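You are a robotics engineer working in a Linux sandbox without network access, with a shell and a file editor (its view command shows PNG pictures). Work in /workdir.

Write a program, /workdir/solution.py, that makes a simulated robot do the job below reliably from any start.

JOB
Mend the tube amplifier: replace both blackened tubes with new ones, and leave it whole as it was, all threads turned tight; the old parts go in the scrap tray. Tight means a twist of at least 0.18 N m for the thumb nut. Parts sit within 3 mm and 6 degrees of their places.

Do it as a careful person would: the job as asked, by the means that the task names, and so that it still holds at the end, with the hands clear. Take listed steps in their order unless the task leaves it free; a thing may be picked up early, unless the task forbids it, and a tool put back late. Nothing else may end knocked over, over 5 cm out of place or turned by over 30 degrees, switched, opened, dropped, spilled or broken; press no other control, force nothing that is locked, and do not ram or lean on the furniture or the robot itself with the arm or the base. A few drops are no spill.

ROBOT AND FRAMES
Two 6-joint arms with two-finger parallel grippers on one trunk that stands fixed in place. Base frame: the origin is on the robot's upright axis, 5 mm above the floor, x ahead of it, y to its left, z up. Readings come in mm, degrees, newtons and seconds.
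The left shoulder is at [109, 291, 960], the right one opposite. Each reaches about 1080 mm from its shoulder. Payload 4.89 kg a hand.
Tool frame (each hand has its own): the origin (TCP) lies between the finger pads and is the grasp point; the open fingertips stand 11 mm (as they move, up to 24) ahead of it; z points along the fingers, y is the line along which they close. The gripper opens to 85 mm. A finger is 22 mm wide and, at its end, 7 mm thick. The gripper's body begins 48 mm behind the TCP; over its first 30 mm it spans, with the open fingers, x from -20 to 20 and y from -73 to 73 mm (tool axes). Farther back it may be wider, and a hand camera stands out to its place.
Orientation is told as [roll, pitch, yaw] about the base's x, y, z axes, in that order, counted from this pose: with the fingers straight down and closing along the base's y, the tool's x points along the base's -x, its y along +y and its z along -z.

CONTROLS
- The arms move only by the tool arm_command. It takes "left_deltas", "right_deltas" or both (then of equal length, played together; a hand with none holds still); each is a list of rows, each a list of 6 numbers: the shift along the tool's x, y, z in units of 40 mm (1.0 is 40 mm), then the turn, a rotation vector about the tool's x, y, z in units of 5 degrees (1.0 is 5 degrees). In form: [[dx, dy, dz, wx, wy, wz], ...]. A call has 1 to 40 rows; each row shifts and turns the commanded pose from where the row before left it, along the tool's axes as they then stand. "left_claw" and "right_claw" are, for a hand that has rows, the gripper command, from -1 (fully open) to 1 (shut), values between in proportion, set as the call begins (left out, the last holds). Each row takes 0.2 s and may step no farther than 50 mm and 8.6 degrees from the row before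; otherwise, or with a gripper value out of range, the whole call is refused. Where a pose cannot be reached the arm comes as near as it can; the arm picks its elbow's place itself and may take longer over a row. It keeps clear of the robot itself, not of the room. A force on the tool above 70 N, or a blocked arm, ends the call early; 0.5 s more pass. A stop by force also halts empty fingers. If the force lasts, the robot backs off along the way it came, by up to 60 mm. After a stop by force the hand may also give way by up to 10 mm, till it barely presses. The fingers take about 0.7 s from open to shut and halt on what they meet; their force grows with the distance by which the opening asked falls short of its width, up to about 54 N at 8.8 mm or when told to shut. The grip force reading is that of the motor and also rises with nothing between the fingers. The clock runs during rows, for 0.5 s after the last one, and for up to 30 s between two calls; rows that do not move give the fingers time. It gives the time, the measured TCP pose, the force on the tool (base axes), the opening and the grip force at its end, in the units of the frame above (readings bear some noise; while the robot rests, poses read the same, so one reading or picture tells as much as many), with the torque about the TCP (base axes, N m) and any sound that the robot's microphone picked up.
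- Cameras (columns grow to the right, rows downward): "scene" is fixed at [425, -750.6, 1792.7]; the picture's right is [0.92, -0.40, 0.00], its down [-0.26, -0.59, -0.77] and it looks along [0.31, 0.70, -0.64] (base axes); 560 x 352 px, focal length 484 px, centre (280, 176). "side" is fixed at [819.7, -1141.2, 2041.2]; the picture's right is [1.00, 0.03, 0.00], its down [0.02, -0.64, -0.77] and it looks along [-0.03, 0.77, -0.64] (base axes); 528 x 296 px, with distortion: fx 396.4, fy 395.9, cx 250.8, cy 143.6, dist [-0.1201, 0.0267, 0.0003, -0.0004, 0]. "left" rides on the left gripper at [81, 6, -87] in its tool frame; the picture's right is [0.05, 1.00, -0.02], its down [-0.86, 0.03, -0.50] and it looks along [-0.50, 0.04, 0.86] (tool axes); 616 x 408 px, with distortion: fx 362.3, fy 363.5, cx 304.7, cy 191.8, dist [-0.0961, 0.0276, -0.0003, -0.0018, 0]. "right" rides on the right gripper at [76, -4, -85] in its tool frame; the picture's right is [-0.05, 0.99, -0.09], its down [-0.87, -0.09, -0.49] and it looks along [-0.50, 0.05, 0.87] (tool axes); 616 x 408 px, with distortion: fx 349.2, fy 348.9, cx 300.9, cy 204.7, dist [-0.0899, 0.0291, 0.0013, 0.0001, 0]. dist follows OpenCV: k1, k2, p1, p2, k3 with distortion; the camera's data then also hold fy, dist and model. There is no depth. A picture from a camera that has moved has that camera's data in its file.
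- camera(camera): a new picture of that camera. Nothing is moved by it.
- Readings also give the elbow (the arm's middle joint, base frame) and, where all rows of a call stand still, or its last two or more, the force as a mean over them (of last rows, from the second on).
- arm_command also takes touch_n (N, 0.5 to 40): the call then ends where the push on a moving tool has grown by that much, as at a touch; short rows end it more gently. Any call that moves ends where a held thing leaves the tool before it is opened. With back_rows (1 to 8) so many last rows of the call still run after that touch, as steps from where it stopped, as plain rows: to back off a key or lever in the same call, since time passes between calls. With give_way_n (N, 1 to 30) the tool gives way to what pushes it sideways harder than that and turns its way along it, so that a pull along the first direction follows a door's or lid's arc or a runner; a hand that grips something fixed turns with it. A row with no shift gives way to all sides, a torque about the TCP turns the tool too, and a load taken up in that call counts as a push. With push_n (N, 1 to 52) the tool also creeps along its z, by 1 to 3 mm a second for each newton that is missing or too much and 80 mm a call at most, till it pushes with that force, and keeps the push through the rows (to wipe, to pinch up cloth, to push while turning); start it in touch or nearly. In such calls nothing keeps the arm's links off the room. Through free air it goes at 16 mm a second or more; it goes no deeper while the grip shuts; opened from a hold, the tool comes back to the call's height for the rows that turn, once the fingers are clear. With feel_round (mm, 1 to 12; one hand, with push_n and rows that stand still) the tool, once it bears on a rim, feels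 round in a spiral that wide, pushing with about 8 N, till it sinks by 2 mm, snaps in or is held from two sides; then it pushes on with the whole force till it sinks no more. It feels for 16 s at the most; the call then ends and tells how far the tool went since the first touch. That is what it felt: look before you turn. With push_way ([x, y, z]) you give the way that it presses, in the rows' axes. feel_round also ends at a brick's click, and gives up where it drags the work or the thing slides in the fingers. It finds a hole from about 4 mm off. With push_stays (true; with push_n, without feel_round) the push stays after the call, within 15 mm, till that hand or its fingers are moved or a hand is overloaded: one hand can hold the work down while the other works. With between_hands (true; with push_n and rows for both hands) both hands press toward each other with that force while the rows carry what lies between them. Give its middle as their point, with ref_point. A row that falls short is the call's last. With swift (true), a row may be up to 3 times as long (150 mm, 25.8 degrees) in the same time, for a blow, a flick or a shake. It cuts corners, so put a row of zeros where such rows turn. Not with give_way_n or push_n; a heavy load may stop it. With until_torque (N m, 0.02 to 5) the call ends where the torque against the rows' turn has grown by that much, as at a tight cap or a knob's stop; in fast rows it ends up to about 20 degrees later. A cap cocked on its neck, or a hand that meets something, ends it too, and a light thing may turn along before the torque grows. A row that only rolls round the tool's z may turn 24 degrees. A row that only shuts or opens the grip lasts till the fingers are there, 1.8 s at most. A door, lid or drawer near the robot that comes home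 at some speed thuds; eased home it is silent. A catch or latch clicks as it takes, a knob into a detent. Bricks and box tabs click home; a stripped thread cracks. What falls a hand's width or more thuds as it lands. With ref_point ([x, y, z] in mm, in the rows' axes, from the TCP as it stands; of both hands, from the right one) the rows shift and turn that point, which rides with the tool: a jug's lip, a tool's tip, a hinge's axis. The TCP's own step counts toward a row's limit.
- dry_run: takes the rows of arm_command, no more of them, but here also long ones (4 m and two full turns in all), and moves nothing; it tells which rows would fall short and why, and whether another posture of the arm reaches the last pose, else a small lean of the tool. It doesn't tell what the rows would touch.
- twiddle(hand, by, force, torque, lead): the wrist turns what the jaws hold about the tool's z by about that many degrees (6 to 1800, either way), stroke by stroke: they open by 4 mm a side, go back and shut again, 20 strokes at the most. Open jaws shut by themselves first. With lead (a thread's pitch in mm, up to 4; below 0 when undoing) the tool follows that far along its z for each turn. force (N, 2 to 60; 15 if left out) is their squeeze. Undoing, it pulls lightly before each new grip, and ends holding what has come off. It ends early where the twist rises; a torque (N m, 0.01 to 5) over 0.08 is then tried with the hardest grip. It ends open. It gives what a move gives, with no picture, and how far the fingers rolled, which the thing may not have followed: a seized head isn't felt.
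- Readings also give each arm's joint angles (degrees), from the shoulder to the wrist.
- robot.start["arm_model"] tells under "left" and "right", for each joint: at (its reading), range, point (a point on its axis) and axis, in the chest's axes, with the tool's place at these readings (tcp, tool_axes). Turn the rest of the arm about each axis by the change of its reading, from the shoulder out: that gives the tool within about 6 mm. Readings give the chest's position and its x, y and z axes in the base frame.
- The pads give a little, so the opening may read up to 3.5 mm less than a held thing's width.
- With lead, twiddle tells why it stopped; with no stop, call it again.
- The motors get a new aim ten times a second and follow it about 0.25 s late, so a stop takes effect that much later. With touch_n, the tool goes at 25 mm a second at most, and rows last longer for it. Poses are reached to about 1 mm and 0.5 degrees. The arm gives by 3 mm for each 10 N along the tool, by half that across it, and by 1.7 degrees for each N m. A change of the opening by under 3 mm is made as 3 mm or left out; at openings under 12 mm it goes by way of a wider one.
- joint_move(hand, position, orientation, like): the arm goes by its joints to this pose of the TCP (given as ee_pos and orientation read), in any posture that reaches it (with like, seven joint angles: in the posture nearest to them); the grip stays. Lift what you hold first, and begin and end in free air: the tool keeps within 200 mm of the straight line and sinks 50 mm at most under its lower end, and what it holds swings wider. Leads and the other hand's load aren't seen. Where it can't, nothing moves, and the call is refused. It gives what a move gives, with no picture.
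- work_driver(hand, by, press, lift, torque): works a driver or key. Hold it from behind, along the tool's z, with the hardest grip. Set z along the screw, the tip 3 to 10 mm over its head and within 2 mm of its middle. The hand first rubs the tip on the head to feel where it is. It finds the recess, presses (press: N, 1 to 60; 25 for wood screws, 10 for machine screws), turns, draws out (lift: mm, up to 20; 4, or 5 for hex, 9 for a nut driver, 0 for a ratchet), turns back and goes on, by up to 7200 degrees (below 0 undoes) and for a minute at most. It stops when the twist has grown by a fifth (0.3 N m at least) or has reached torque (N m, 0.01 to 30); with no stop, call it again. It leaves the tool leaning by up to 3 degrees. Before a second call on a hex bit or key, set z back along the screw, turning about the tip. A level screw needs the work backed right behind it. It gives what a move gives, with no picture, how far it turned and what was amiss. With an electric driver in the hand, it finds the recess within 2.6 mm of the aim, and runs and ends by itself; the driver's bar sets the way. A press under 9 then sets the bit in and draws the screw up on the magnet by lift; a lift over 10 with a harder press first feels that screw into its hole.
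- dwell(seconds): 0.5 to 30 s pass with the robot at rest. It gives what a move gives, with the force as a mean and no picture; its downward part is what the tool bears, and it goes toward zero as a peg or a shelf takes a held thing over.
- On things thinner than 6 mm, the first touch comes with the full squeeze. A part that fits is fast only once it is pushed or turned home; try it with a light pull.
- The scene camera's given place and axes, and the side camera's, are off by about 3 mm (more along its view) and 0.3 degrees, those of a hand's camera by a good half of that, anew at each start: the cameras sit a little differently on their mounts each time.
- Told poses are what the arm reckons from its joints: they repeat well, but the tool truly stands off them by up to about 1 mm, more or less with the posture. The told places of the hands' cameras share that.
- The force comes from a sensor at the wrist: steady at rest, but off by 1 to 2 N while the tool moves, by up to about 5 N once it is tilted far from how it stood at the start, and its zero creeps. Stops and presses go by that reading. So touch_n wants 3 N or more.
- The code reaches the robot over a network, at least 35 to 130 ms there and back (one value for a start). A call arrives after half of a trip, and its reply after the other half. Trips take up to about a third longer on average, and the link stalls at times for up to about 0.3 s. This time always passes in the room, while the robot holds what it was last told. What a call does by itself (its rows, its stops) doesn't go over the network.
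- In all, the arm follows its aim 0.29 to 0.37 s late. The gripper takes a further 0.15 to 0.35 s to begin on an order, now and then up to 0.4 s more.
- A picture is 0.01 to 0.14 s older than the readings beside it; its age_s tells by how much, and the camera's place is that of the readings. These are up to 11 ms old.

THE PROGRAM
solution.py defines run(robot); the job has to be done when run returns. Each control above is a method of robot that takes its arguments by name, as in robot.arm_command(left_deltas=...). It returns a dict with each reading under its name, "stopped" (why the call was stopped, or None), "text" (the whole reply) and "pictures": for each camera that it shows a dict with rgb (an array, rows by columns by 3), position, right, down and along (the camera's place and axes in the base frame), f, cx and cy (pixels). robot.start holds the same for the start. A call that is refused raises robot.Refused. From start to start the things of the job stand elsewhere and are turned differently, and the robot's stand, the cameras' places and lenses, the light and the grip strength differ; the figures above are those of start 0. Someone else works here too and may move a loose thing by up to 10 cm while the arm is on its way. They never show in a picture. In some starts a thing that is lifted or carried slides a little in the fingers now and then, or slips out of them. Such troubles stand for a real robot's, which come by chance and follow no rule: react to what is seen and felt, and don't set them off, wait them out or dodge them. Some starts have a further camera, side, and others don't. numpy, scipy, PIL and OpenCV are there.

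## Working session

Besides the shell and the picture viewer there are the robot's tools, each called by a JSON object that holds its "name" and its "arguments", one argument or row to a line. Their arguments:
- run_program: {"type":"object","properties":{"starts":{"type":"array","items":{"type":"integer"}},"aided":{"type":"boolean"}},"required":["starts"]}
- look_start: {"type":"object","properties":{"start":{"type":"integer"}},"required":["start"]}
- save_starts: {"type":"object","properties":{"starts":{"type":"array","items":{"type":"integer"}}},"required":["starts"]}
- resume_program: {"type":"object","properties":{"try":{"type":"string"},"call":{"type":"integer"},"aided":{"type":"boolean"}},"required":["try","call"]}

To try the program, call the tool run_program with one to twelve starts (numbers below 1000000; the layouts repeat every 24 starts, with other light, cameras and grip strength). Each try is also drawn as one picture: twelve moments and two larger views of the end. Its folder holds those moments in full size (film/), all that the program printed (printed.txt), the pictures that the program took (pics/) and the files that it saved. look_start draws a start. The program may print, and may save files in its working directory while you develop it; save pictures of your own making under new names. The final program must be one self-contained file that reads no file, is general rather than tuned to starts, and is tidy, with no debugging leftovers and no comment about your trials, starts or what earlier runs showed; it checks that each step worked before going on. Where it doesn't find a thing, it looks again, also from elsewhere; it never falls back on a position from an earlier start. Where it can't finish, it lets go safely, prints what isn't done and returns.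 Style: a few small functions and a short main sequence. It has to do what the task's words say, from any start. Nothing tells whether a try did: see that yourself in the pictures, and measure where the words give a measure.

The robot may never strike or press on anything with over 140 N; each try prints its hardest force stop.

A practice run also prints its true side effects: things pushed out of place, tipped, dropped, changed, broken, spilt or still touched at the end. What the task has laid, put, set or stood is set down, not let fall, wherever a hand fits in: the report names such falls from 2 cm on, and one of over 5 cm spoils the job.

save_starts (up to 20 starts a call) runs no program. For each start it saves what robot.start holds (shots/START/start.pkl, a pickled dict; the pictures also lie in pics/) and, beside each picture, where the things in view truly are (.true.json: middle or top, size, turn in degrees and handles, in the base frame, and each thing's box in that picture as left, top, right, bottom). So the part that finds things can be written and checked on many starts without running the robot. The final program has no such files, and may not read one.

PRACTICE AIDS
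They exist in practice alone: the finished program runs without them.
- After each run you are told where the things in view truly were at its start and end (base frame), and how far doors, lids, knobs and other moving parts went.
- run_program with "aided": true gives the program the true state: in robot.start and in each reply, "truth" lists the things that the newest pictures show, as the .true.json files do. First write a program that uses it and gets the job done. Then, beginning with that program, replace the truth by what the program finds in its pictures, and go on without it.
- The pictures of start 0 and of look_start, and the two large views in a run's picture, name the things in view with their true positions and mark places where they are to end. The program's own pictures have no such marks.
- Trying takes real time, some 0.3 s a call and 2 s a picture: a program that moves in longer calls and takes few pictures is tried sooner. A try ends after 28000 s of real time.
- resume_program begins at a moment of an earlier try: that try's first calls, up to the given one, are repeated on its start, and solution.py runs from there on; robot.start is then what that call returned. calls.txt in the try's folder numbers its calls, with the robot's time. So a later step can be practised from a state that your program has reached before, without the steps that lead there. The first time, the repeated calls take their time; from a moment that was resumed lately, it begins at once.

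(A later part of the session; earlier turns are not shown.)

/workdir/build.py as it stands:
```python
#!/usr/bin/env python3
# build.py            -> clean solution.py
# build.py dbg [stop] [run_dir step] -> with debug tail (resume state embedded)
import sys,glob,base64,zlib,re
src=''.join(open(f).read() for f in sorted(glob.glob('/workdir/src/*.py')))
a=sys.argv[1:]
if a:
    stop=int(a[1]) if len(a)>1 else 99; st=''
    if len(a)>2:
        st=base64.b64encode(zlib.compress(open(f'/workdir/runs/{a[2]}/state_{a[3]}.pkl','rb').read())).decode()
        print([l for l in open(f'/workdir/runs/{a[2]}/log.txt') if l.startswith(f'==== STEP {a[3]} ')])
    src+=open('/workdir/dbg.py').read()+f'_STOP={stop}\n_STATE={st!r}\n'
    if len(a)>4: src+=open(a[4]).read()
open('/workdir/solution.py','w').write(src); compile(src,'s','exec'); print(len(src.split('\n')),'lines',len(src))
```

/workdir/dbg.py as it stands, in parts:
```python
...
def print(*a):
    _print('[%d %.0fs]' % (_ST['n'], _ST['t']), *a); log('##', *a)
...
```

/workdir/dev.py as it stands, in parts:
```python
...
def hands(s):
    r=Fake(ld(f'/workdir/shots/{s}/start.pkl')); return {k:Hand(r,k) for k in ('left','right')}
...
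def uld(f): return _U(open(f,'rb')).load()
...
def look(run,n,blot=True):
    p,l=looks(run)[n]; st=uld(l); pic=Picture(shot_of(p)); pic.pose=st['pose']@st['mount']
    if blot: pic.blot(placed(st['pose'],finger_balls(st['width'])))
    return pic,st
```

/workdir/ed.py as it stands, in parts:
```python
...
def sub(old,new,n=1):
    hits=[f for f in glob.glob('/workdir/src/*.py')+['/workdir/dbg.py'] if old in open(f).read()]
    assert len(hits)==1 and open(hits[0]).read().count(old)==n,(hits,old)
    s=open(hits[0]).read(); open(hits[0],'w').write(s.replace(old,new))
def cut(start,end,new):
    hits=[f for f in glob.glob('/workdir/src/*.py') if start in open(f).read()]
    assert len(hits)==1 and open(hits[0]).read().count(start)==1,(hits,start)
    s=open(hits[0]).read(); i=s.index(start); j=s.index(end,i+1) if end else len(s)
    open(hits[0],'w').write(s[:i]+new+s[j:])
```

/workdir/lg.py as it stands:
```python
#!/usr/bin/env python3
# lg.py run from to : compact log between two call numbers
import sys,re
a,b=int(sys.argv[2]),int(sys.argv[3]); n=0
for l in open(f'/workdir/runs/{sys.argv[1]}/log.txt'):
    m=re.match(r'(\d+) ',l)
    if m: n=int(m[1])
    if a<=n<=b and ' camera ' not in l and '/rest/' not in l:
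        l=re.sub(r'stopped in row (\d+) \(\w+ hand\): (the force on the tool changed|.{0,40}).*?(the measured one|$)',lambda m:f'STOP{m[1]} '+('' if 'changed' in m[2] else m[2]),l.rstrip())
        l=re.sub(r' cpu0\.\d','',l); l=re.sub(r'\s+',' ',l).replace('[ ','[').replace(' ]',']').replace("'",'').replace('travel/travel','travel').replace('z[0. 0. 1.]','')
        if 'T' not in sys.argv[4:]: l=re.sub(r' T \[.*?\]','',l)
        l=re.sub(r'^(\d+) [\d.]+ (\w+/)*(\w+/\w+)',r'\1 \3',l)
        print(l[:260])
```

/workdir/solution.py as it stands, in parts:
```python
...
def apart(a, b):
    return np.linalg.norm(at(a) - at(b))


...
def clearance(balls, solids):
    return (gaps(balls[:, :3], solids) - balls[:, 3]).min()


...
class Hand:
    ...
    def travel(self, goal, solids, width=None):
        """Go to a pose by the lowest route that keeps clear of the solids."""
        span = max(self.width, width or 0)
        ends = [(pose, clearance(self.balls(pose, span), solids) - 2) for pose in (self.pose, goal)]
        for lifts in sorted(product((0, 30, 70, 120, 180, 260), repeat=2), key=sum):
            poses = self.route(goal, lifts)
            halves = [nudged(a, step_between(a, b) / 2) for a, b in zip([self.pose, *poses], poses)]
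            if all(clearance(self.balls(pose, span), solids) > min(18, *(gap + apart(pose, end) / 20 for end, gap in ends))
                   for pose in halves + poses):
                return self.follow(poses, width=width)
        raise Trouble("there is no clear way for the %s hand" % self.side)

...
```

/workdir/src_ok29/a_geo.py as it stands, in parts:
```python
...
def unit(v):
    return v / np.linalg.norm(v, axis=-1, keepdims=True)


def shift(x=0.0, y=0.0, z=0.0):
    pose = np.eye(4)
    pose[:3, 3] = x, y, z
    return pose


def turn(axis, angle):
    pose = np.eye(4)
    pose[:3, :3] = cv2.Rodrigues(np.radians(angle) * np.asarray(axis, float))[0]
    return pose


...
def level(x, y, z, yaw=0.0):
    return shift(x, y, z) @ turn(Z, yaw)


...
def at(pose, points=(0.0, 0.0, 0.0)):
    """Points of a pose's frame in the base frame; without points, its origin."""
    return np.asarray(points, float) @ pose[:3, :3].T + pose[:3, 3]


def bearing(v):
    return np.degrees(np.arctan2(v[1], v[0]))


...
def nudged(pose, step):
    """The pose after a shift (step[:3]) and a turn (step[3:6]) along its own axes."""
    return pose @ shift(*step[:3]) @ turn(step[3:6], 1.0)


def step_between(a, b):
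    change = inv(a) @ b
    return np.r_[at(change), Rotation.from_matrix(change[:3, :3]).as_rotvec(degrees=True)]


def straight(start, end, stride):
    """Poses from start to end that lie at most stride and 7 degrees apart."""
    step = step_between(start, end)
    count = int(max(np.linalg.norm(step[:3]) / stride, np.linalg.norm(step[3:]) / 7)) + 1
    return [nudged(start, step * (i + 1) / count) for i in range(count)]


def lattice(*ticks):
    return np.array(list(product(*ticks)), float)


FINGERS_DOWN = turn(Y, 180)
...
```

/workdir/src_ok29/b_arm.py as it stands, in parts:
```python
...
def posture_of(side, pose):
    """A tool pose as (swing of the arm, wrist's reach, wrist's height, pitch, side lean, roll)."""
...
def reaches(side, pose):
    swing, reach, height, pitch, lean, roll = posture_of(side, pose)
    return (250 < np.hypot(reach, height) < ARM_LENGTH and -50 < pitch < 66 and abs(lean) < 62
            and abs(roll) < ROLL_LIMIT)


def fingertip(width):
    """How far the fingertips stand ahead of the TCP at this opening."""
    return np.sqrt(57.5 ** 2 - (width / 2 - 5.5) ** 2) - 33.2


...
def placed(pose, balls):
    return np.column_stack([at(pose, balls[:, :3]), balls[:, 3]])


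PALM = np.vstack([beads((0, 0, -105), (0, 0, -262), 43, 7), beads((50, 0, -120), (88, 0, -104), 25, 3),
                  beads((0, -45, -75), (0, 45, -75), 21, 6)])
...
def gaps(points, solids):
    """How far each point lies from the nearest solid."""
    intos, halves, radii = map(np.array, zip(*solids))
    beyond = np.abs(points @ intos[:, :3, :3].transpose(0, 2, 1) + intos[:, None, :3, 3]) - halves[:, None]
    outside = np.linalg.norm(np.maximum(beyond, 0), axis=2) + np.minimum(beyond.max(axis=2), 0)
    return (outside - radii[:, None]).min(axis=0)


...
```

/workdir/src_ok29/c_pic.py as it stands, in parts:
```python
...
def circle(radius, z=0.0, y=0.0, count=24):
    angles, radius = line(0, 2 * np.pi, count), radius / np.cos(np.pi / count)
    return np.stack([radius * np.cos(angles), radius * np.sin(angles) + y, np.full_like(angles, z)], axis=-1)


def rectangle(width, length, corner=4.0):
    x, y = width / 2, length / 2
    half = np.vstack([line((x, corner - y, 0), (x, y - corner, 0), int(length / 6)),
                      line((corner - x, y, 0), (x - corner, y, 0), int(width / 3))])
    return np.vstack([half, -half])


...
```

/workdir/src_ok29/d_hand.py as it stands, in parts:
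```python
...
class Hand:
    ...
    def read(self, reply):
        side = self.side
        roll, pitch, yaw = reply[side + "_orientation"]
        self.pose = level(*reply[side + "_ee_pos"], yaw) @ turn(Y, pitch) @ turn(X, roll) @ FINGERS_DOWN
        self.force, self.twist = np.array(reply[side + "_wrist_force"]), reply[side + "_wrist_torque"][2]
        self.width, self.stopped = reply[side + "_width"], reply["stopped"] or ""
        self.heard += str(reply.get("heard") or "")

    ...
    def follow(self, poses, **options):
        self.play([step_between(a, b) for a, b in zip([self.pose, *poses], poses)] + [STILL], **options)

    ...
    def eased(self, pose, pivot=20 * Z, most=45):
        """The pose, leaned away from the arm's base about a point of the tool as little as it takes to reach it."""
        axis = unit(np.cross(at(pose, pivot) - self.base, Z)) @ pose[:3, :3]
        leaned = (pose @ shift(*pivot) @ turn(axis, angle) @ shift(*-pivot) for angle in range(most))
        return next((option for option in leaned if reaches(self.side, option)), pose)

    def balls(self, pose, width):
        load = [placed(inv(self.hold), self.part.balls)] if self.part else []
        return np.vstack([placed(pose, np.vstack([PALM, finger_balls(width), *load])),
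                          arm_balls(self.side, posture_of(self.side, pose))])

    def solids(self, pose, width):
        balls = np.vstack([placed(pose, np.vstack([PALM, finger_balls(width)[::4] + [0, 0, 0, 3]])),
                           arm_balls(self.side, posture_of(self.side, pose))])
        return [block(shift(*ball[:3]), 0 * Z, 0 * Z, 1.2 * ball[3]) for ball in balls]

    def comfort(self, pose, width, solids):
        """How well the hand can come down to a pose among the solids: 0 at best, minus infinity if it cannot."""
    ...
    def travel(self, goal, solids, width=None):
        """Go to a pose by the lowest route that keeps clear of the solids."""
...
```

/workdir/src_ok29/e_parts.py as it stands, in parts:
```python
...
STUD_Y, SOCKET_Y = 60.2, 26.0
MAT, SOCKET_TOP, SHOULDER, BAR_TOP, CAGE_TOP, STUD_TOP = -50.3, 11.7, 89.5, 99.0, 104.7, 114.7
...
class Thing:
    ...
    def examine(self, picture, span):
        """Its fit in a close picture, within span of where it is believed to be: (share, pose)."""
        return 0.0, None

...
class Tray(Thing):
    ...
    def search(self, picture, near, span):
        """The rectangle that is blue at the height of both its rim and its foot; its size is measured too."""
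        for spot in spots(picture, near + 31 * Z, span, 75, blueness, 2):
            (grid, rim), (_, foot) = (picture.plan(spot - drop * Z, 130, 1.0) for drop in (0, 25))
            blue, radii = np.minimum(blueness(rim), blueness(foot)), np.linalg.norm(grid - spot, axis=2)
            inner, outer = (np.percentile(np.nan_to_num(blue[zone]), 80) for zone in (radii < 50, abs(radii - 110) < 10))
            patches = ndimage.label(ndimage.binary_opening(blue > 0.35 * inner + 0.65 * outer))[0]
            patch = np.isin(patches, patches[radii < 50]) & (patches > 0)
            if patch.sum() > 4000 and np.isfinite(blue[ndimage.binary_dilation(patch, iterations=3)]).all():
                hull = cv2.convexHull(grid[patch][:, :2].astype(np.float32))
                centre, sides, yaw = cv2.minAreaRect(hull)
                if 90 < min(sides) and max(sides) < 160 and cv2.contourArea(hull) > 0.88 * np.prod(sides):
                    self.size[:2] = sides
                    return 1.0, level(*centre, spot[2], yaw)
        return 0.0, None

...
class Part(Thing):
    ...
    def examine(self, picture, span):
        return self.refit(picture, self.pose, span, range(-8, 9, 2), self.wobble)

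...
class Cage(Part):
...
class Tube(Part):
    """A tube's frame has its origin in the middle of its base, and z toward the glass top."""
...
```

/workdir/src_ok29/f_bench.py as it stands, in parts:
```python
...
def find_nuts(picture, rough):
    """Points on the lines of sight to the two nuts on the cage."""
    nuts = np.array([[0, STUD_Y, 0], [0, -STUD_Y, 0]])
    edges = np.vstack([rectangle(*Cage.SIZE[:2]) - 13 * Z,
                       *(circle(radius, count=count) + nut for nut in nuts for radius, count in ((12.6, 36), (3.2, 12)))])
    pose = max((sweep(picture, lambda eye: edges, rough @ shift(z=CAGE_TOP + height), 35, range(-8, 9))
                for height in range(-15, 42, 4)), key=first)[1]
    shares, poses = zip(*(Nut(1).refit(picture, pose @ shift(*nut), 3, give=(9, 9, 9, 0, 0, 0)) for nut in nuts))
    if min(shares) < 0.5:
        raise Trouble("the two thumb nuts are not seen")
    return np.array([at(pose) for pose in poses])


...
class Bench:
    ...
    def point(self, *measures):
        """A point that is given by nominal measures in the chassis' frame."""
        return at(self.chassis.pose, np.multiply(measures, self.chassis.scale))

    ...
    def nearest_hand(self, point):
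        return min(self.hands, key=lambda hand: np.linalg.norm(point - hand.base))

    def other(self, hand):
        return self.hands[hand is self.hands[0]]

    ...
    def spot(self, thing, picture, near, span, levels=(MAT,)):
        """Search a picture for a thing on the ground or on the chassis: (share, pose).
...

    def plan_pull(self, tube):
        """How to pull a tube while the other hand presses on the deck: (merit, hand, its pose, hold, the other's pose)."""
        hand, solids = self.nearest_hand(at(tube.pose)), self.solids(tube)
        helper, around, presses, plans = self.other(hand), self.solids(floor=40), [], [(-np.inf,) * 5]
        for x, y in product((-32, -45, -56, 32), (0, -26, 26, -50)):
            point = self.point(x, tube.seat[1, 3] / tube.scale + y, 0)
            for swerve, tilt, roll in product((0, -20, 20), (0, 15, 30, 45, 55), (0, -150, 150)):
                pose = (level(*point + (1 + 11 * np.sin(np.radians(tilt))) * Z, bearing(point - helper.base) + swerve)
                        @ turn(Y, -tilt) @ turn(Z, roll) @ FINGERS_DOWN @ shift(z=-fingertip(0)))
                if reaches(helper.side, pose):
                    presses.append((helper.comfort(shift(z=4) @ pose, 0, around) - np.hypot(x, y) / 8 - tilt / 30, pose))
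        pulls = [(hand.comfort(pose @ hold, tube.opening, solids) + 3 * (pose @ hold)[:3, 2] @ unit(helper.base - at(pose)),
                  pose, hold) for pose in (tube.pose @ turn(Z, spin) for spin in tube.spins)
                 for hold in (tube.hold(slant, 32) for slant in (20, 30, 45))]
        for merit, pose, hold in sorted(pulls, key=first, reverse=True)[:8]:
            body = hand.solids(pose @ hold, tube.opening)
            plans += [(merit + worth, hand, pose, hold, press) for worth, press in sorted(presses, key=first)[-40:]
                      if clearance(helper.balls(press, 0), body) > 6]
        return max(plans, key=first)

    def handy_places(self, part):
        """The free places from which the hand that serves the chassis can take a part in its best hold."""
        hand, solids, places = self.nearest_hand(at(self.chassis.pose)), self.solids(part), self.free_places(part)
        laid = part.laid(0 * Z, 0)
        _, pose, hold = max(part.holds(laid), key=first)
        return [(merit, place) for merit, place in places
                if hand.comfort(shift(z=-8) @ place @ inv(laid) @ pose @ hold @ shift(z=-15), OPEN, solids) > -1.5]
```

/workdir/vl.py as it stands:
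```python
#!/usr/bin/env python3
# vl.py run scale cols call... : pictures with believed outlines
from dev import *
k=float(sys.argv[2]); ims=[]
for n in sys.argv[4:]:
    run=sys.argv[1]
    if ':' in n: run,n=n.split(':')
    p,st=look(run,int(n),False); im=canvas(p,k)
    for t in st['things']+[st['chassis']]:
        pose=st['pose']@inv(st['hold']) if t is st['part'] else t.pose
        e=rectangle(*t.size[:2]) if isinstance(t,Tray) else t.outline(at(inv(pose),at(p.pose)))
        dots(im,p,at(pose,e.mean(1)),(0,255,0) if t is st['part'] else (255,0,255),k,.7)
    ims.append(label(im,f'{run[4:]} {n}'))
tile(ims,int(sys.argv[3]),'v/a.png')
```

```bash
cd /workdir && ./lg.py 029_start64 259 300
```

```text
 spot scrap tray 1.00 [715.5 -34.2 791.] y50.7 
==== STEP 8 mount new tube call 259 t 605.6
261 view/travel l 15 W85.0 -> [837.1 179.1 1009.2] [-0.2 -0.1 -58.2] F [-1.4 -0.1 -0.3] w 85.1 g 0.1
263 view/travel l 15 W85.0 -> [841.5 149.1 1008.2] [0. -0.3 52.] F [-1.1 -0.2 -0.3] w 85.1 g 0.0
 refit chassis 0.95 [847.7 154.9 811.6] y-3.2 
 refit chassis 0.86 [848.7 154.9 811.5] y-3.3 
 measure_chassis [848. 154.8 811.5] y-3.4  cpu1.3
 plan new tube ()
 plan new tube -8.7 left slant 65 take [22.1 -6.7 164.] put [11.6 -22.3 118.4] at [781.7 -253.2 775.4] y-93.4 z[0.06 1. 0.]
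265 approach/travel l 14 W37.5 -> [877.9 -2.5 855.4] [0.3 23. 145.5] F [-1.1 0.4 -0.6] w 38.1 g 0.1
 refit new tube 0.94 [894.6 -9.4 771.8] y-41.1 z[-0.81 0.59 0.01]
 plan new tube -43.1 left slant 65 take [26.4 1.5 160.] put [56.2 40.6 23.5] at [849.6 181.4 834.] y-153.4 
 plan new tube -9.1 left slant 65 take [23.4 -7.9 162.4] put [11.6 -22.3 118.4] at [781.7 -253.2 775.4] y-93.4 z[0.06 1. 0.]
267 grasp/travel l 3 W37.5 -> [889.7 -5.4 819.3] [0.2 24.5 144.] F [-1.6 -0.3 -0.5] w 38.1 g 0.1
268 grasp/lower l 25 {touch_n: 4} -> [890.7 -6. 784.1] [-0.1 24.8 143.8] F [-0.9 -0.3 0.4] w 38.1 g 0.1 STOP13 
269 settle/move l 2 -> [889.8 -5.3 786.1] [-0.1 24.8 143.8] F [-0.8 0. -0.9] w 38.1 g 0.2
270 settle/move l 2 -> [890.2 -6.9 785.9] [-0.1 24.8 143.8] F [-1.5 -0.1 -0.8] w 38.1 g 0.0
271 settle/move l 2 -> [889.8 -5.6 787.1] [-0.1 24.3 143.8] F [-1. -1.1 -0.7] w 38.1 g 0.1
272 grip/grip l 1 W22.5 -> [889.7 -5.6 787.2] [-0.1 24.3 144.3] F [-1.3 -0.9 -1.4] w 31.7 g 68.1
273 rise/move l 5 -> [889.7 -5.4 827.] [-0.1 24.3 144.3] F [-1.5 -0.3 -2.1] w 31.2 g 69.5
 take part in tool [-0.7 0. 16.6] y0.0 z[-0.91 -0. -0.42]
274 put/travel l 10 -> [781.2 -246.9 831.6] [-0.7 25.6 86.2] F [-1.6 0. -0.6] w 31.2 g 69.1
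 check_hold True 0.98 part in tool [-0.1 -0. 14.6] y0.0 z[-0.92 0.01 -0.39] cpu1.5
276 put/move l 2 -> [782.1 -247.6 828.1] [-1.6 24. 85.8] F [-2.1 -0.1 -1.1] w 31.2 g 68.5
277 put/lower l 27 {touch_n: 4} -> [782.1 -247.3 778.1] [-1. 23.8 86.] F [-1.5 -0.3 0.7] w 31.2 g 69.3 STOP22 
278 release/grip l 1 W36.5 -> [782.1 -247.3 778.1] [-1. 23.8 86.] F [-2. 0.1 -0.2] w 36.7 g 0.0
279 rise/move l 4 -> [781.4 -247.3 818.1] [-2. 24.4 85.6] F [-1.7 0.5 -0.8] w 36.7 g 0.1
280 release/move l 3 -> [782. -232.8 850.3] [-2. 24.4 85.6] F [-1.8 0.2 -1.1] w 36.7 g 0.0
 refit new tube 0.80 [782.2 -253.2 763.9] y-138.1 z[0.06 1. 0.02]
282 view/travel l 21 W85.0 -> [837.4 178.4 1007.6] [-0.1 0. -58.3] F [-1.1 -0.6 0.] w 85.1 g 0.0
284 view/travel l 15 W85.0 -> [841.6 149.2 1009.4] [0.1 -0.1 51.3] F [-1.4 0.1 -0.5] w 85.1 g 0.1
 refit chassis 0.93 [852.6 146.3 811.4] y0.3 
 refit chassis 0.85 [853. 146.6 811.6] y0.3 
 measure_chassis [852.7 146.5 811.6] y0.3  cpu1.3
 plan new tube -3.2 left slant 45 take [17.9 -41. 116.2] put [-4.7 -44.8 -96.6] at [852.6 173.1 834.] y90.3 
286 approach/travel l 13 W37.5 -> [787.1 -178.9 840.9] [-0.1 44.1 86.8] F [-2.3 1.1 -1.] w 37.2 g 0.1
 refit new tube 0.78 [782. -254.3 762.5] y-134.9 z[0.07 1. 0.02]
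 plan new tube -3.3 left slant 45 take [17.3 -41.1 115.4] put [-4.7 -44.8 -96.6] at [852.6 173.1 834.] y90.3 
288 grasp/travel l 3 W37.5 -> [785.8 -203.8 808.6] [-0.1 44.1 86.1] F [-2.2 0.8 -0.4] w 37.2 g 0.1
289 grasp/lower l 24 {touch_n: 4} -> [785.9 -203.6 773.9] [0. 44.1 85.7] F [-2.2 0.9 -0.1] w 37.6 g 0.3 STOP14 
290 settle/move l 2 -> [785.1 -202.7 775.6] [-0.1 44.1 86.2] F [-1.9 0.3 -0.6] w 37.2 g 0.1
291 settle/move l 2 -> [785.6 -204.1 777.] [0.5 43.8 86.] F [-2.4 0.5 -1.] w 37.2 g 0.1
292 settle/move l 2 -> [786. -203.3 776.] [-0.1 44.1 86.1] F [-2.4 0.3 -0.8] w 37.2 g 0.1
293 grip/grip l 1 W22.5 -> [786.1 -203.2 776.3] [-0.5 43.7 85.9] F [-1.9 0.5 -0.3] w 28.8 g 68.7
294 rise/move l 5 -> [785.8 -202.9 815.2] [-0.4 43.6 85.9] F [-2.1 0.6 -2.2] w 28.8 g 68.5
 take part in tool [27.5 0. 45.4] y0.0 z[-0.71 -0. -0.7]
295 put/travel l 27 -> [851.7 187.4 979.3] [-0.1 -45.7 -89.4] F [-2.5 0.5 -1.] w 28.8 g 68.3
 check_hold True 0.82 part in tool [29.1 0. 42.6] y-0.0 z[-0.7 0.01 -0.71] cpu1.3
297 put/move l 2 -> [852.6 182.9 980.2] [0.5 -44.1 -90.4] F [-2.5 0.7 -1.7] w 28.8 g 68.8
298 enter/lower l 20 {touch_n: 4} -> [851.6 181.8 901.8] [0.8 -44.8 -90.1] F [-2.3 1. -1.2] w 28.8 g 68.8
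299 settle/move l 2 -> [852.2 182.5 901.8] [0.5 -44. -89.9] F [-2. 0.2 -1.1] w 28.8 g 69.2
300 settle/move l 2 -> [851.8 181.9 902.] [0.1 -44.4 -89.6] F [-1.9 0.2 -1.5] w 28.8 g 67.9
```

```bash
cd /workdir && python - <<'E'
import pickle
t=pickle.load(open('runs/029_start64/truth.pkl','rb'))
for n in sorted(t):
    if 255<n<300:
        print(n,[(o['name'],o.get('middle') or o.get('top'),o.get('turn')) for o in (t[n] or []) if 'chass' in o['name'] or 'amp' in o['name']] if isinstance(t[n],list) else type(t[n]))
print(t[264] if not isinstance(t[264],list) else t[264][0])
E
ls runs/029_start64 | grep -v look_ | head -40
```

```text
256 [('amplifier chassis', None, None)]
259 [('amplifier chassis', None, None)]
262 [('amplifier chassis', None, None)]
264 [('amplifier chassis', None, None), ('amplifier leaflet', None, None)]
266 [('amplifier chassis', None, None), ('amplifier leaflet', None, None)]
275 []
281 [('amplifier chassis', None, None)]
283 [('amplifier chassis', None, None)]
285 [('amplifier chassis', None, None), ('amplifier leaflet', None, None)]
287 [('amplifier chassis', None, None)]
296 [('amplifier chassis', None, None), ('amplifier leaflet', None, None)]
{'name': 'tube retainer', 'centre': [853.0, 395.0, 764.0], 'size': [143.0, 22.0, 10.0], 'yaw': -3.0, 'tilt': 0, 'foot_top_z': [759.0, 769.0]}
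calls.txt
film
film.png
log.txt
pics
printed.txt
solution.py
state_0.pkl
state_1.pkl
state_10.pkl
state_11.pkl
state_12.pkl
state_13.pkl
state_14.pkl
state_2.pkl
state_3.pkl
state_4.pkl
state_5.pkl
state_6.pkl
state_7.pkl
state_8.pkl
state_9.pkl
truth.pkl
```

```bash
cd /workdir && python - <<'E'
import pickle
t=pickle.load(open('runs/029_start64/truth.pkl','rb'))
for n in sorted(t):
    if 255<n<300 or n<20:
        print(n,[(o['name'][:12],o['centre'],o['yaw']) for o in (t[n] or []) if 'chass' in o['name'] or 'tray' in o['name'] or 'mat' in o['name']])
E
sed -n '/^26[0-9] /p;/^27[0-9] /p;/^28[0-3] /p' runs/029_start64/log.txt | grep rest; python vl.py 029_start64 1 2 264 266 281 283
```

```text
260 609.7 view/travel/rest/travel r 16   -> [ 469.3 -400.2 1150.5] [ 0.1 -0.3 -0.2] F [ 1.1 -0.4  0.7] T [0.1, 0.14, 0.02] w 85.1 g 0.0  Traceback (most recent call last):
  File "<stdin>", line 5, in <module>
KeyError: 'centre'
```

View /workdir/v/a.png

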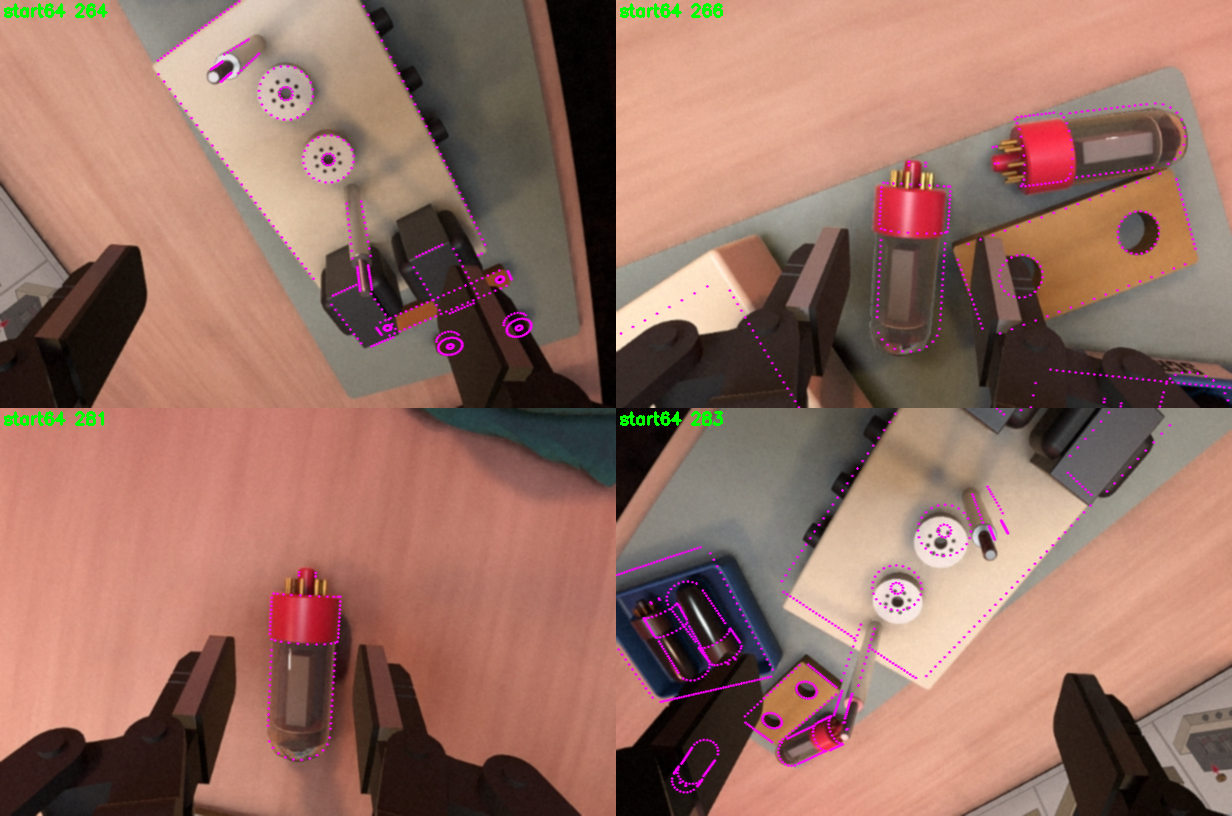

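```bash
cd /workdir && python - <<'E'
import pickle
t=pickle.load(open('runs/029_start64/truth.pkl','rb'))
for n in (262,264,266,281,283):
    print(n,[o for o in (t[n] or []) if 'chass' in o['name']])
E
cat dev.py | head -60; sed -n 263,268p runs/029_start64/calls.txt | cut -c1-200
```

```text
262 [{'name': 'amplifier chassis', 'centre': [844.0, 195.0, 844.0], 'size': [258.0, 151.0, 170.0], 'yaw': -93.0, 'tilt': 0, 'foot_top_z': [759.0, 929.0]}]
264 [{'name': 'amplifier chassis', 'centre': [844.0, 195.0, 844.0], 'size': [258.0, 151.0, 170.0], 'yaw': -93.0, 'tilt': 0, 'foot_top_z': [759.0, 929.0]}]
266 [{'name': 'amplifier chassis', 'centre': [846.0, 186.0, 844.0], 'size': [258.0, 151.0, 170.0], 'yaw': -90.0, 'tilt': 0, 'foot_top_z': [759.0, 929.0]}]
281 [{'name': 'amplifier chassis', 'centre': [846.0, 186.0, 844.0], 'size': [258.0, 151.0, 170.0], 'yaw': -90.0, 'tilt': 0, 'foot_top_z': [759.0, 929.0]}]
283 [{'name': 'amplifier chassis', 'centre': [846.0, 186.0, 844.0], 'size': [258.0, 151.0, 170.0], 'yaw': -90.0, 'tilt': 0, 'foot_top_z': [759.0, 929.0]}]
import glob,pickle,json,os,sys
for f in sorted(glob.glob('/workdir/src/[a-y]_*.py')): exec(compile(open(f).read(),f,'exec'))
np.set_printoptions(precision=2,suppress=True,linewidth=170)
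def ld(f): return pickle.load(open(f,'rb'))
def shots(): return sorted(map(int,os.listdir('/workdir/shots')))
def canvas(pic,k=2): return cv2.resize(np.clip(pic.rgb,0,255).astype(np.uint8)[:,:,::-1],None,fx=k,fy=k,interpolation=cv2.INTER_CUBIC)
def dots(im,pic,pts,col=(0,255,0),k=2,r=1):
    for u in pic.pixels(np.reshape(pts,(-1,3))):
        if np.abs(u).max()<5000: cv2.circle(im,(int((u[0]+.5)*k*16-8),int((u[1]+.5)*k*16-8)),int(r*16),col,-1,cv2.LINE_AA,4)
def tile(ims,cols,out):
    H=max(i.shape[0] for i in ims);W=max(i.shape[1] for i in ims)
    o=np.zeros((-(-len(ims)//cols)*H,cols*W,3),np.uint8)
    for k,i in enumerate(ims): o[k//cols*H:k//cols*H+i.shape[0],k%cols*W:k%cols*W+i.shape[1]]=i
    cv2.imwrite(out,o)
def tri(obs):
    r=least_squares(lambda p:np.concatenate([pic.pixels(p)-u for pic,u in obs]),[850,250,830.]); return r.x,np.abs(r.fun).max()
def surveys(): return {int(f.split('start')[1].split('/')[0]):ld(f) for f in sorted(glob.glob('/workdir/runs/*/survey.pkl'),key=lambda f:int(f.split('start')[1].split('/')[0]))}
def label(im,t): cv2.putText(im,str(t),(3,16),0,0.55,(0,255,0),2); return im
class Fake:
    def __init__(s,start): s.start=start
    def camera(s,camera): return {'pictures':{camera:s.shot}}
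def hands(s):
    r=Fake(ld(f'/workdir/shots/{s}/start.pkl')); return {k:Hand(r,k) for k in ('left','right')}
def seen(H,shot,width=85.3):
    h=H[shot.get('side','left')]; h.robot.shot=shot; h.width=shot.get('width',width); return h.look()
def canvas(pic,k=2): return cv2.resize(np.clip(np.nan_to_num(pic.rgb,nan=90),0,255).astype(np.uint8)[:,:,::-1],None,fx=k,fy=k,interpolation=cv2.INTER_CUBIC if k>1 else cv2.INTER_AREA)
def drawn(pic,part,pose,half=60,size=240,text=''):
    k=size/(2*half/pic.pitch(at(pose))); im=canvas(pic,k)
    o=at(pose,part.outline(at(inv(pose),at(pic.pose)))); dots(im,pic,o.mean(1),k=k)
    return label(cv2.getRectSubPix(im,(size,size),tuple(map(float,pic.pixels(o.mean((0,1)))*k))),text)
class _U(pickle.Unpickler):
    def persistent_load(s,i): return None if i=='@robot' else globals().get(i)
def uld(f): return _U(open(f,'rb')).load()
def shot_of(f):
    d=json.load(open(f[:-4]+'.json')); d['rgb']=cv2.imread(f)[:,:,::-1].copy(); return d
def looks(run):
    """call number -> (file of picture, file of state)"""
    r=glob.glob(f'/workdir/runs/{run}')[0]; L=sorted(glob.glob(r+'/look_*.pkl'),key=lambda f:int(f.split('_')[-1][:-4]))
    P=sorted([f for f in glob.glob(r+'/pics/*.png') if f.endswith(('left.png','right.png'))],key=lambda f:int(os.path.basename(f).split('_')[0]))
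    return {int(l.split('_')[-1][:-4]):(p,l) for p,l in zip(P[::-1],L[::-1])}
def look(run,n,blot=True):
    p,l=looks(run)[n]; st=uld(l); pic=Picture(shot_of(p)); pic.pose=st['pose']@st['mount']
    if blot: pic.blot(placed(st['pose'],finger_balls(st['width'])))
    return pic,st
263 617.4 s arm_command
264 617.5 s camera
265 625.1 s arm_command
266 625.2 s camera
267 629.3 s arm_command
268 632.5 s arm_command
```

```bash
cd /workdir && cat > t40.py <<'E'
from dev import *
import dev
pic,st=look('029_start64',264); pic2,st2=look('029_start64',266)
exec(open('src/z_main.py').read(),dev.__dict__)
bench,steps,k,n=uld('runs/029_start64/state_8.pkl')
bench.chassis=st['chassis']; bench.things=st['things']
h=bench.hands[0]; h.pose=st['pose']; h.width=85
got=[]
h.follow=lambda poses,**k: got.extend(poses)
h.travel(st2['pose'],bench.solids(floor=30),37.5)
ch=bench.chassis.solids()
prev=h.pose
for p in got:
    for f in (0.33,0.66,1):
        q=nudged(prev,step_between(prev,p)*f)
        b=h.balls(q,85); 
        g=gaps(b[:,:3],ch)-b[:,3]; i=g.argmin()
        print(at(q).round(),posture_of('left',q).round(),'%.1f'%g[i],i,len(b),b[i].round(), 'palm %.1f'%g[:len(PALM)].min(),'arm %.1f'%g[-18:].min())
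    prev=p
print(bench.point(0,-STUD_Y,STUD_TOP),bench.point(0,STUD_Y,STUD_TOP))
E
python t40.py
```

```text
[ 843.  145. 1004.] [-10. 716. 285.   1.   0.  64.] 72.1 108 172 [876. 112. 996.   3.] palm 133.5 arm 258.2
[ 845.  141. 1000.] [-10. 716. 280.   1.  -0.  67.] 69.4 108 172 [879. 110. 993.   3.] palm 129.3 arm 253.6
[846. 138. 995.] [-10. 717. 274.   2.  -0.  70.] 67.0 108 172 [882. 107. 989.   3.] palm 124.9 arm 248.7
[848. 134. 991.] [-11. 717. 269.   2.  -1.  72.] 64.9 108 172 [884. 105. 985.   3.] palm 120.3 arm 244.1
[849. 130. 987.] [-11. 717. 263.   3.  -1.  75.] 63.1 108 172 [887. 103. 981.   3.] palm 115.6 arm 239.4
[850. 126. 982.] [-11. 717. 258.   3.  -1.  77.] 61.6 108 172 [890. 101. 977.   3.] palm 110.7 arm 234.6
[852. 123. 978.] [-11. 717. 253.   4.  -1.  80.] 60.3 108 172 [892.  99. 974.   3.] palm 106.1 arm 230.1
[853. 119. 974.] [-11. 718. 247.   5.  -1.  83.] 54.1 131 172 [808. 126. 962.   3.] palm 101.0 arm 225.5
[854. 115. 970.] [-12. 718. 242.   5.  -1.  85.] 47.6 131 172 [809. 120. 958.   3.] palm 95.7 arm 220.7
[855. 111. 966.] [-12. 718. 236.   6.  -2.  88.] 41.7 131 172 [810. 114. 953.   3.] palm 90.7 arm 215.5
[857. 107. 961.] [-12. 718. 231.   6.  -2.  91.] 36.2 131 172 [811. 108. 949.   3.] palm 85.8 arm 209.8
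[858. 103. 957.] [-12. 718. 226.   7.  -2.  93.] 31.1 131 172 [812. 102. 944.   3.] palm 80.9 arm 204.0
[859. 100. 953.] [-12. 718. 220.   7.  -2.  96.] 27.2 131 172 [814.  97. 940.   3.] palm 76.2 arm 198.4
[860.  96. 949.] [-12. 719. 215.   8.  -2.  98.] 24.0 85 172 [816.  98. 936.   3.] palm 71.6 arm 192.8
[861.  92. 945.] [-13. 719. 210.   9.  -3. 101.] 21.5 85 172 [817.  92. 931.   3.] palm 66.8 arm 187.1
[862.  88. 941.] [-13. 719. 204.   9.  -3. 104.] 20.1 39 172 [818.  94. 926.   3.] palm 62.5 arm 181.6
[863.  84. 937.] [-13. 719. 199.  10.  -3. 106.] 19.6 39 172 [819.  89. 922.   3.] palm 58.4 arm 176.1
[864.  80. 933.] [-13. 719. 193.  10.  -3. 109.] 20.4 39 172 [820.  83. 918.   3.] palm 54.5 arm 170.4
[865.  76. 929.] [-13. 720. 188.  11.  -3. 111.] 22.5 39 172 [821.  77. 914.   3.] palm 51.1 arm 165.0
[866.  73. 925.] [-14. 720. 183.  11.  -4. 114.] 24.8 39 172 [822.  71. 910.   3.] palm 47.9 arm 159.7
[867.  69. 921.] [-14. 720. 177.  12.  -4. 117.] 27.6 39 172 [823.  65. 905.   3.] palm 44.7 arm 154.1
[868.  65. 918.] [-14. 720. 172.  12.  -4. 119.] 31.5 39 172 [824.  59. 902.   3.] palm 42.1 arm 148.9
[869.  61. 914.] [-14. 720. 167.  13.  -4. 122.] 33.8 55 172 [820.  66. 952.   8.] palm 39.8 arm 143.6
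[870.  57. 910.] [-14. 720. 161.  14.  -4. 125.] 35.0 55 172 [821.  61. 948.   8.] palm 37.9 arm 138.2
[871.  53. 906.] [-14. 721. 156.  14.  -4. 127.] 36.5 13 172 [846.  60. 977.  21.] palm 36.5 arm 133.1
[871.  49. 902.] [-15. 721. 151.  15.  -5. 130.] 35.6 13 172 [846.  56. 973.  21.] palm 35.6 arm 128.0
[872.  45. 899.] [-15. 721. 145.  15.  -5. 132.] 33.6 0 172 [ 848.   61. 1000.   43.] palm 33.6 arm 122.8
[873.  41. 895.] [-15. 721. 140.  16.  -5. 135.] 31.4 0 172 [848.  58. 996.  43.] palm 31.4 arm 117.9
[873.  37. 891.] [-15. 721. 134.  16.  -5. 138.] 29.5 0 172 [847.  54. 992.  43.] palm 29.5 arm 113.1
[874.  33. 887.] [-15. 721. 129.  17.  -5. 140.] 27.9 0 172 [847.  51. 987.  43.] palm 27.9 arm 108.1
[875.  29. 884.] [-16. 722. 124.  18.  -6. 143.] 26.7 0 172 [847.  48. 984.  43.] palm 26.7 arm 103.4
[875.  25. 880.] [-16. 722. 118.  18.  -6. 145.] 25.8 0 172 [847.  44. 980.  43.] palm 25.8 arm 98.8
[876.  21. 877.] [-16. 722. 113.  19.  -6. 148.] 25.3 0 172 [847.  41. 976.  43.] palm 25.3 arm 94.1
[876.  18. 873.] [-16. 722. 108.  19.  -6. 151.] 25.1 0 172 [846.  38. 972.  43.] palm 25.1 arm 89.8
[877.  14. 869.] [-16. 722. 102.  20.  -6. 153.] 25.3 0 172 [846.  35. 968.  43.] palm 25.3 arm 85.5
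[877.  10. 866.] [-16. 723.  97.  20.  -7. 156.] 26.0 0 172 [846.  31. 964.  43.] palm 26.0 arm 81.2
[877.   6. 862.] [-17. 723.  91.  21.  -7. 159.] 26.9 0 172 [845.  28. 960.  43.] palm 26.9 arm 77.2
[878.   2. 859.] [-17. 723.  86.  21.  -7. 161.] 28.2 0 172 [845.  25. 956.  43.] palm 28.2 arm 73.4
[878.  -2. 855.] [-17. 723.  81.  22.  -7. 164.] 29.9 0 172 [845.  22. 952.  43.] palm 29.9 arm 69.6
[844.51  93.37 929.03] [851.58 216.52 929.03]
```

```bash
cd /workdir && cat ed.py && python - <<'E'
from ed import *
sub('''        span = max(self.width, width or 0)
        ends = [(pose, clearance(self.balls(pose, span), solids) - 2) for pose in (self.pose, goal)]
''','''        def room(pose):
            return min(clearance(self.balls(pose, span), solids) for span in {self.width, width or self.width})

        ends = [(pose, room(pose) - 2) for pose in (self.pose, goal)]
''')
sub('''            if all(clearance(self.balls(pose, span), solids) > min(18, *(gap + apart(pose, end) / 20 for end, gap in ends))
                   for pose in halves + poses):
''','''            if all(room(pose) > min(18, *(gap + apart(pose, end) / 20 for end, gap in ends)) for pose in halves + poses):
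''')
sub('''"""Go to a pose by the lowest route that keeps clear of the solids."""''','''"""Go to a pose, and the fingers to a width, by the lowest route that keeps clear of the solids."""''')
E
./build.py && awk 'length>120{print FILENAME": "FNR": "length": "$0}' src/*.py
python - <<'E'
import ast,collections,re
s=open('/workdir/solution.py').read(); t=ast.parse(s)
words=collections.Counter(re.findall(r'[A-Za-z_]\w*',s))
for n in ast.walk(t):
    if isinstance(n,(ast.FunctionDef,ast.ClassDef)) and words[n.name]<2: print('unused def',n.name)
    if isinstance(n,ast.Name) and isinstance(n.ctx,ast.Store) and words[n.id]<2: print('unused name',n.id,n.lineno)
    if isinstance(n,ast.Attribute) and isinstance(n.ctx,ast.Store) and words[n.attr]<2: print('unused attr',n.attr,n.lineno)
    if isinstance(n,ast.alias) and words[(n.asname or n.name)]<2: print('unused import',n.name)
    if isinstance(n,ast.FunctionDef):
        L=n.end_lineno-n.lineno+1
        if L>16: print('long',n.name,L)
        st={x.id for x in ast.walk(n) if isinstance(x,ast.Name) and isinstance(x.ctx,ast.Store)}|{a.arg for a in n.args.args}
        ld={x.id for x in ast.walk(n) if isinstance(x,ast.Name) and isinstance(x.ctx,ast.Load)}
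        u=st-ld-{'_','self'}
        if u: print('unused local',n.name,u)
E
```

```text
import glob
def sub(old,new,n=1):
    hits=[f for f in glob.glob('/workdir/src/*.py')+['/workdir/dbg.py'] if old in open(f).read()]
    assert len(hits)==1 and open(hits[0]).read().count(old)==n,(hits,old)
    s=open(hits[0]).read(); open(hits[0],'w').write(s.replace(old,new))
def cut(start,end,new):
    hits=[f for f in glob.glob('/workdir/src/*.py') if start in open(f).read()]
    assert len(hits)==1 and open(hits[0]).read().count(start)==1,(hits,start)
    s=open(hits[0]).read(); i=s.index(start); j=s.index(end,i+1) if end else len(s)
    open(hits[0],'w').write(s[:i]+new+s[j:])
1500 lines 71540
src/c_pic.py: 88: 122:     low, high = np.clip([corners.min(axis=0) - rim - 1, corners.max(axis=0) + rim + 2], 0, values.shape[::-1]).astype(int)
src/d_hand.py: 77: 127:         self.follow([self.eased(pose) for pose in straight(self.pose, near, 5) + straight(near, shift(z=-beyond) @ goal, 1.5)],
src/d_hand.py: 183: 121:             if all(room(pose) > min(18, *(gap + apart(pose, end) / 20 for end, gap in ends)) for pose in halves + poses):
src/e_parts.py: 71: 121:             inner, outer = (np.percentile(np.nan_to_num(blue[zone]), 80) for zone in (radii < 50, abs(radii - 110) < 10))
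src/e_parts.py: 348: 121:         """Seek the hole along the way that the tube can swing in the fingers, let it right itself, and press it home."""
src/f_bench.py: 12: 125:     bodies = [lattice((-27, 27), (-78, 78), (0, CAGE_TOP)), *(lattice((7 * k, 53 * k), (97, 154), (0, 52)) for k in (-1, 1))]
src/f_bench.py: 27: 122:                        *(circle(radius, count=count) + nut for nut in nuts for radius, count in ((12.6, 36), (3.2, 12)))])
src/f_bench.py: 185: 122:                 best = max(best, self.spot(thing, picture, near, 140, thing.levels), thing.examine(picture, 4), key=first)
src/f_bench.py: 206: 121:         """Poses for a tube along a side of the tray, best those from which it has least far to settle: (merit, pose)."""
src/f_bench.py: 214: 123:                 lift = sum(3 for z in range(0, 30, 3) if clearance(placed(shift(z=z) @ pose, held), Tube.solids(twin)) < 0)
src/f_bench.py: 250: 123:         """How to pull a tube while the other hand presses on the deck: (merit, hand, its pose, hold, the other's pose)."""
src/f_bench.py: 259: 121:                     presses.append((helper.comfort(shift(z=4) @ pose, 0, around) - np.hypot(x, y) / 8 - tilt / 30, pose))
src/f_bench.py: 260: 124:         pulls = [(hand.comfort(pose @ hold, tube.opening, solids) + 3 * (pose @ hold)[:3, 2] @ unit(helper.base - at(pose)),
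unused local reaches {'swing'}
long sweep 24
long fit 21
long approach 19
long put 19
long unplug 17
unused def run
unused local examine {'picture', 'span'}
unused local edges {'eye'}
unused local edges {'eye'}
long plan 17
long plan_pull 19
```

```bash
cd /workdir && grep -n "def travel" -A16 src/d_hand.py | head -22 && python - <<'E'
from ed import *
sub('''    low, high = np.clip([corners.min(axis=0) - rim - 1, corners.max(axis=0) + rim + 2], 0, values.shape[::-1]).astype(int)
''','''    box = [corners.min(axis=0) - rim - 1, corners.max(axis=0) + rim + 2]
    low, high = np.clip(box, 0, values.shape[::-1]).astype(int)
''')
sub('''        self.follow([self.eased(pose) for pose in straight(self.pose, near, 5) + straight(near, shift(z=-beyond) @ goal, 1.5)],
                    touch_n=4)
''','''        way = straight(self.pose, near, 5) + straight(near, shift(z=-beyond) @ goal, 1.5)
        self.follow([self.eased(pose) for pose in way], touch_n=4)
''')
sub('''            if all(room(pose) > min(18, *(gap + apart(pose, end) / 20 for end, gap in ends)) for pose in halves + poses):
''','''            if all(room(pose) > min(18, *(gap + apart(pose, end) / 20 for end, gap in ends))
                   for pose in halves + poses):
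''')
sub('''            inner, outer = (np.percentile(np.nan_to_num(blue[zone]), 80) for zone in (radii < 50, abs(radii - 110) < 10))
''','''            middle, ring = radii < 50, abs(radii - 110) < 10
            inner, outer = (np.percentile(np.nan_to_num(blue[zone]), 80) for zone in (middle, ring))
''')
sub("patches[radii < 50])","patches[middle])")
sub('''"""Seek the hole along the way that the tube can swing in the fingers, let it right itself, and press it home."""''',
    '''"""Seek the hole the way that the tube can swing in the fingers, let it right itself, and press it home."""''')
sub('''    bodies = [lattice((-27, 27), (-78, 78), (0, CAGE_TOP)), *(lattice((7 * k, 53 * k), (97, 154), (0, 52)) for k in (-1, 1))]
''','''    cage = lattice((-27, 27), (-78, 78), (0, CAGE_TOP))
    bodies = [cage, *(lattice((7 * k, 53 * k), (97, 154), (0, 52)) for k in (-1, 1))]
''')
sub('''    edges = np.vstack([rectangle(*Cage.SIZE[:2]) - 13 * Z,
                       *(circle(radius, count=count) + nut for nut in nuts for radius, count in ((12.6, 36), (3.2, 12)))])
''','''    face = np.vstack([circle(12.6, count=36), circle(3.2, count=12)])
    edges = np.vstack([rectangle(*Cage.SIZE[:2]) - 13 * Z, *(face + nut for nut in nuts)])
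''')
sub('''                best = max(best, self.spot(thing, picture, near, 140, thing.levels), thing.examine(picture, 4), key=first)
''','''                moved = self.spot(thing, picture, near, 140, thing.levels)
                best = max(best, moved, thing.examine(picture, 4), key=first)
''')
sub('''"""Poses for a tube along a side of the tray, best those from which it has least far to settle: (merit, pose)."""''',
    '''"""Poses for a tube along a side of the tray, first those with least way left to settle: (merit, pose)."""''')
sub('''                lift = sum(3 for z in range(0, 30, 3) if clearance(placed(shift(z=z) @ pose, held), Tube.solids(twin)) < 0)
''','''                raised = [placed(shift(z=z) @ pose, held) for z in range(0, 30, 3)]
                lift = 3 * sum(clearance(balls, Tube.solids(twin)) < 0 for balls in raised)
''')
sub("    swing, reach, height, pitch, lean, roll = posture_of(side, pose)\n","    reach, height, pitch, lean, roll = posture_of(side, pose)[1:]\n")
cut("    def plan_pull(self, tube):","    def handy_places",'''    def presses(self, hand, tube):
        """The best poses in which a hand's shut fingers press on the deck beside a tube: (merit, pose)."""
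        solids, found = self.solids(floor=40), []
        for x, y in product((-32, -45, -56, 32), (0, -26, 26, -50)):
            point = self.point(x, tube.seat[1, 3] / tube.scale + y, 0)
            for swerve, tilt, roll in product((0, -20, 20), (0, 15, 30, 45, 55), (0, -150, 150)):
                tip = level(*point + (1 + 11 * np.sin(np.radians(tilt))) * Z, bearing(point - hand.base) + swerve)
                pose = tip @ turn(Y, -tilt) @ turn(Z, roll) @ FINGERS_DOWN @ shift(z=-fingertip(0))
                if reaches(hand.side, pose):
                    found.append((hand.comfort(shift(z=4) @ pose, 0, solids) - np.hypot(x, y) / 8 - tilt / 30, pose))
        return sorted(found, key=first)[-40:]

    def pulls(self, hand, tube):
        """The best holds to pull a tube, leaning away from the other arm: (merit, its pose as the hold sees it, hold)."""
        solids, found = self.solids(tube), []
        for spin, slant in product(tube.spins, (20, 30, 45)):
            pose, hold = tube.pose @ turn(Z, spin), tube.hold(slant, 32)
            lean = (pose @ hold)[:3, 2] @ unit(self.other(hand).base - at(pose))
            found.append((hand.comfort(pose @ hold, tube.opening, solids) + 3 * lean, pose, hold))
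        return sorted(found, key=first, reverse=True)[:8]

    def plan_pull(self, tube):
        """How one hand pulls a tube while the other presses on the deck: (merit, hand, its pose, hold, press)."""
        hand = self.nearest_hand(at(tube.pose))
        helper, plans = self.other(hand), [(-np.inf, hand, None, None, None)]
        presses = self.presses(helper, tube)
        for merit, pose, hold in self.pulls(hand, tube):
            body = hand.solids(pose @ hold, tube.opening)
            plans += [(merit + worth, hand, pose, hold, press) for worth, press in presses
                      if clearance(helper.balls(press, 0), body) > 6]
        return max(plans, key=first)

''')
sub('''"""The best holds to pull a tube, leaning away from the other arm: (merit, its pose as the hold sees it, hold)."""''',
    '''"""The best holds in which to pull a tube, leaning away from the other arm: (merit, its pose, hold)."""''')
E
./build.py && awk 'length>120{print FILENAME": "FNR": "length": "$0}' src/*.py; cat t31.py
```

```text
174:    def travel(self, goal, solids, width=None):
175-        """Go to a pose, and the fingers to a width, by the lowest route that keeps clear of the solids."""
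176-        def room(pose):
177-            return min(clearance(self.balls(pose, span), solids) for span in {self.width, width or self.width})
178-
179-        ends = [(pose, room(pose) - 2) for pose in (self.pose, goal)]
180-        for lifts in sorted(product((0, 30, 70, 120, 180, 260), repeat=2), key=sum):
181-            poses = self.route(goal, lifts)
182-            halves = [nudged(a, step_between(a, b) / 2) for a, b in zip([self.pose, *poses], poses)]
183-            if all(room(pose) > min(18, *(gap + apart(pose, end) / 20 for end, gap in ends)) for pose in halves + poses):
184-                return self.follow(poses, width=width)
185-        raise Trouble("there is no clear way for the %s hand" % self.side)
186-
187-    def calibrate(self, picture):
188-        """Find how the camera truly sits on the hand from the open fingers in its picture."""
189-        picture.pose = self.told_mount
190-        for depth in (-3, 0, 3):
1518 lines 72107
from dev import *
import time
seen_=set()
for f in sorted(glob.glob('runs/0[12]*/state_0.pkl'),reverse=True):
    s=int(f.split('start')[1].split('/')[0])
    if s in seen_ or (sys.argv[1:] and str(s) not in sys.argv[1:]): continue
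    seen_.add(s)
    try: B,steps,_,_=uld(f)
    except Exception as e: print(f,e); continue
    for h in B.hands: h.bracing=False
    P=[p for a,p in steps]; old=list(dict.fromkeys(p for p in P if isinstance(p,OldTube)))
    for p in P[:4]:
        pl=choose(B,p,B.free_places(p)); p.pose=pl[3]; p.fitted=False
    o=f'{s} {at(B.chassis.pose)[:2].astype(int)} y{bearing(B.chassis.pose[:,0]):.0f}'
    for t in old:
        t0=time.time(); m,h,pose,hold,press=B.plan_pull(t); C=inv(B.chassis.pose)
        if m==-np.inf: o+=' | NONE'
        else:
            hp=B.other(h); o+=f' | {m:.1f} a{np.degrees(np.arccos(-hold[2,2])):.0f} az{bearing(-(C@pose@hold)[:,2]):.0f} P{at(C@press,[0,0,24])[:2].round().astype(int)} {posture_of(hp.side,press)[3:].astype(int)} {time.time()-t0:.0f}s'
            # routes
            for H in B.hands: H.follow=(lambda H: lambda poses,width=None: (setattr(H,'pose',poses[-1]),setattr(H,'width',width or H.width)))(H); H.pose=MIRROR[H.side]@REST@MIRROR[H.side]; H.width=85
            try:
                hp.width=0; B.travel(hp,shift(z=30)@press); hp.pose=press; hp.bracing=True; B.travel(h,shift(z=35)@pose@hold,37)
                h.pose=hover(pose@hold); B.rest(h); hp.pose=shift(z=40)@press; hp.bracing=False; B.rest(hp)
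            except Trouble as e: o+=' !'+str(e)[-10:]; hp.bracing=False
        t.fitted=False
    print(o,flush=True)
```

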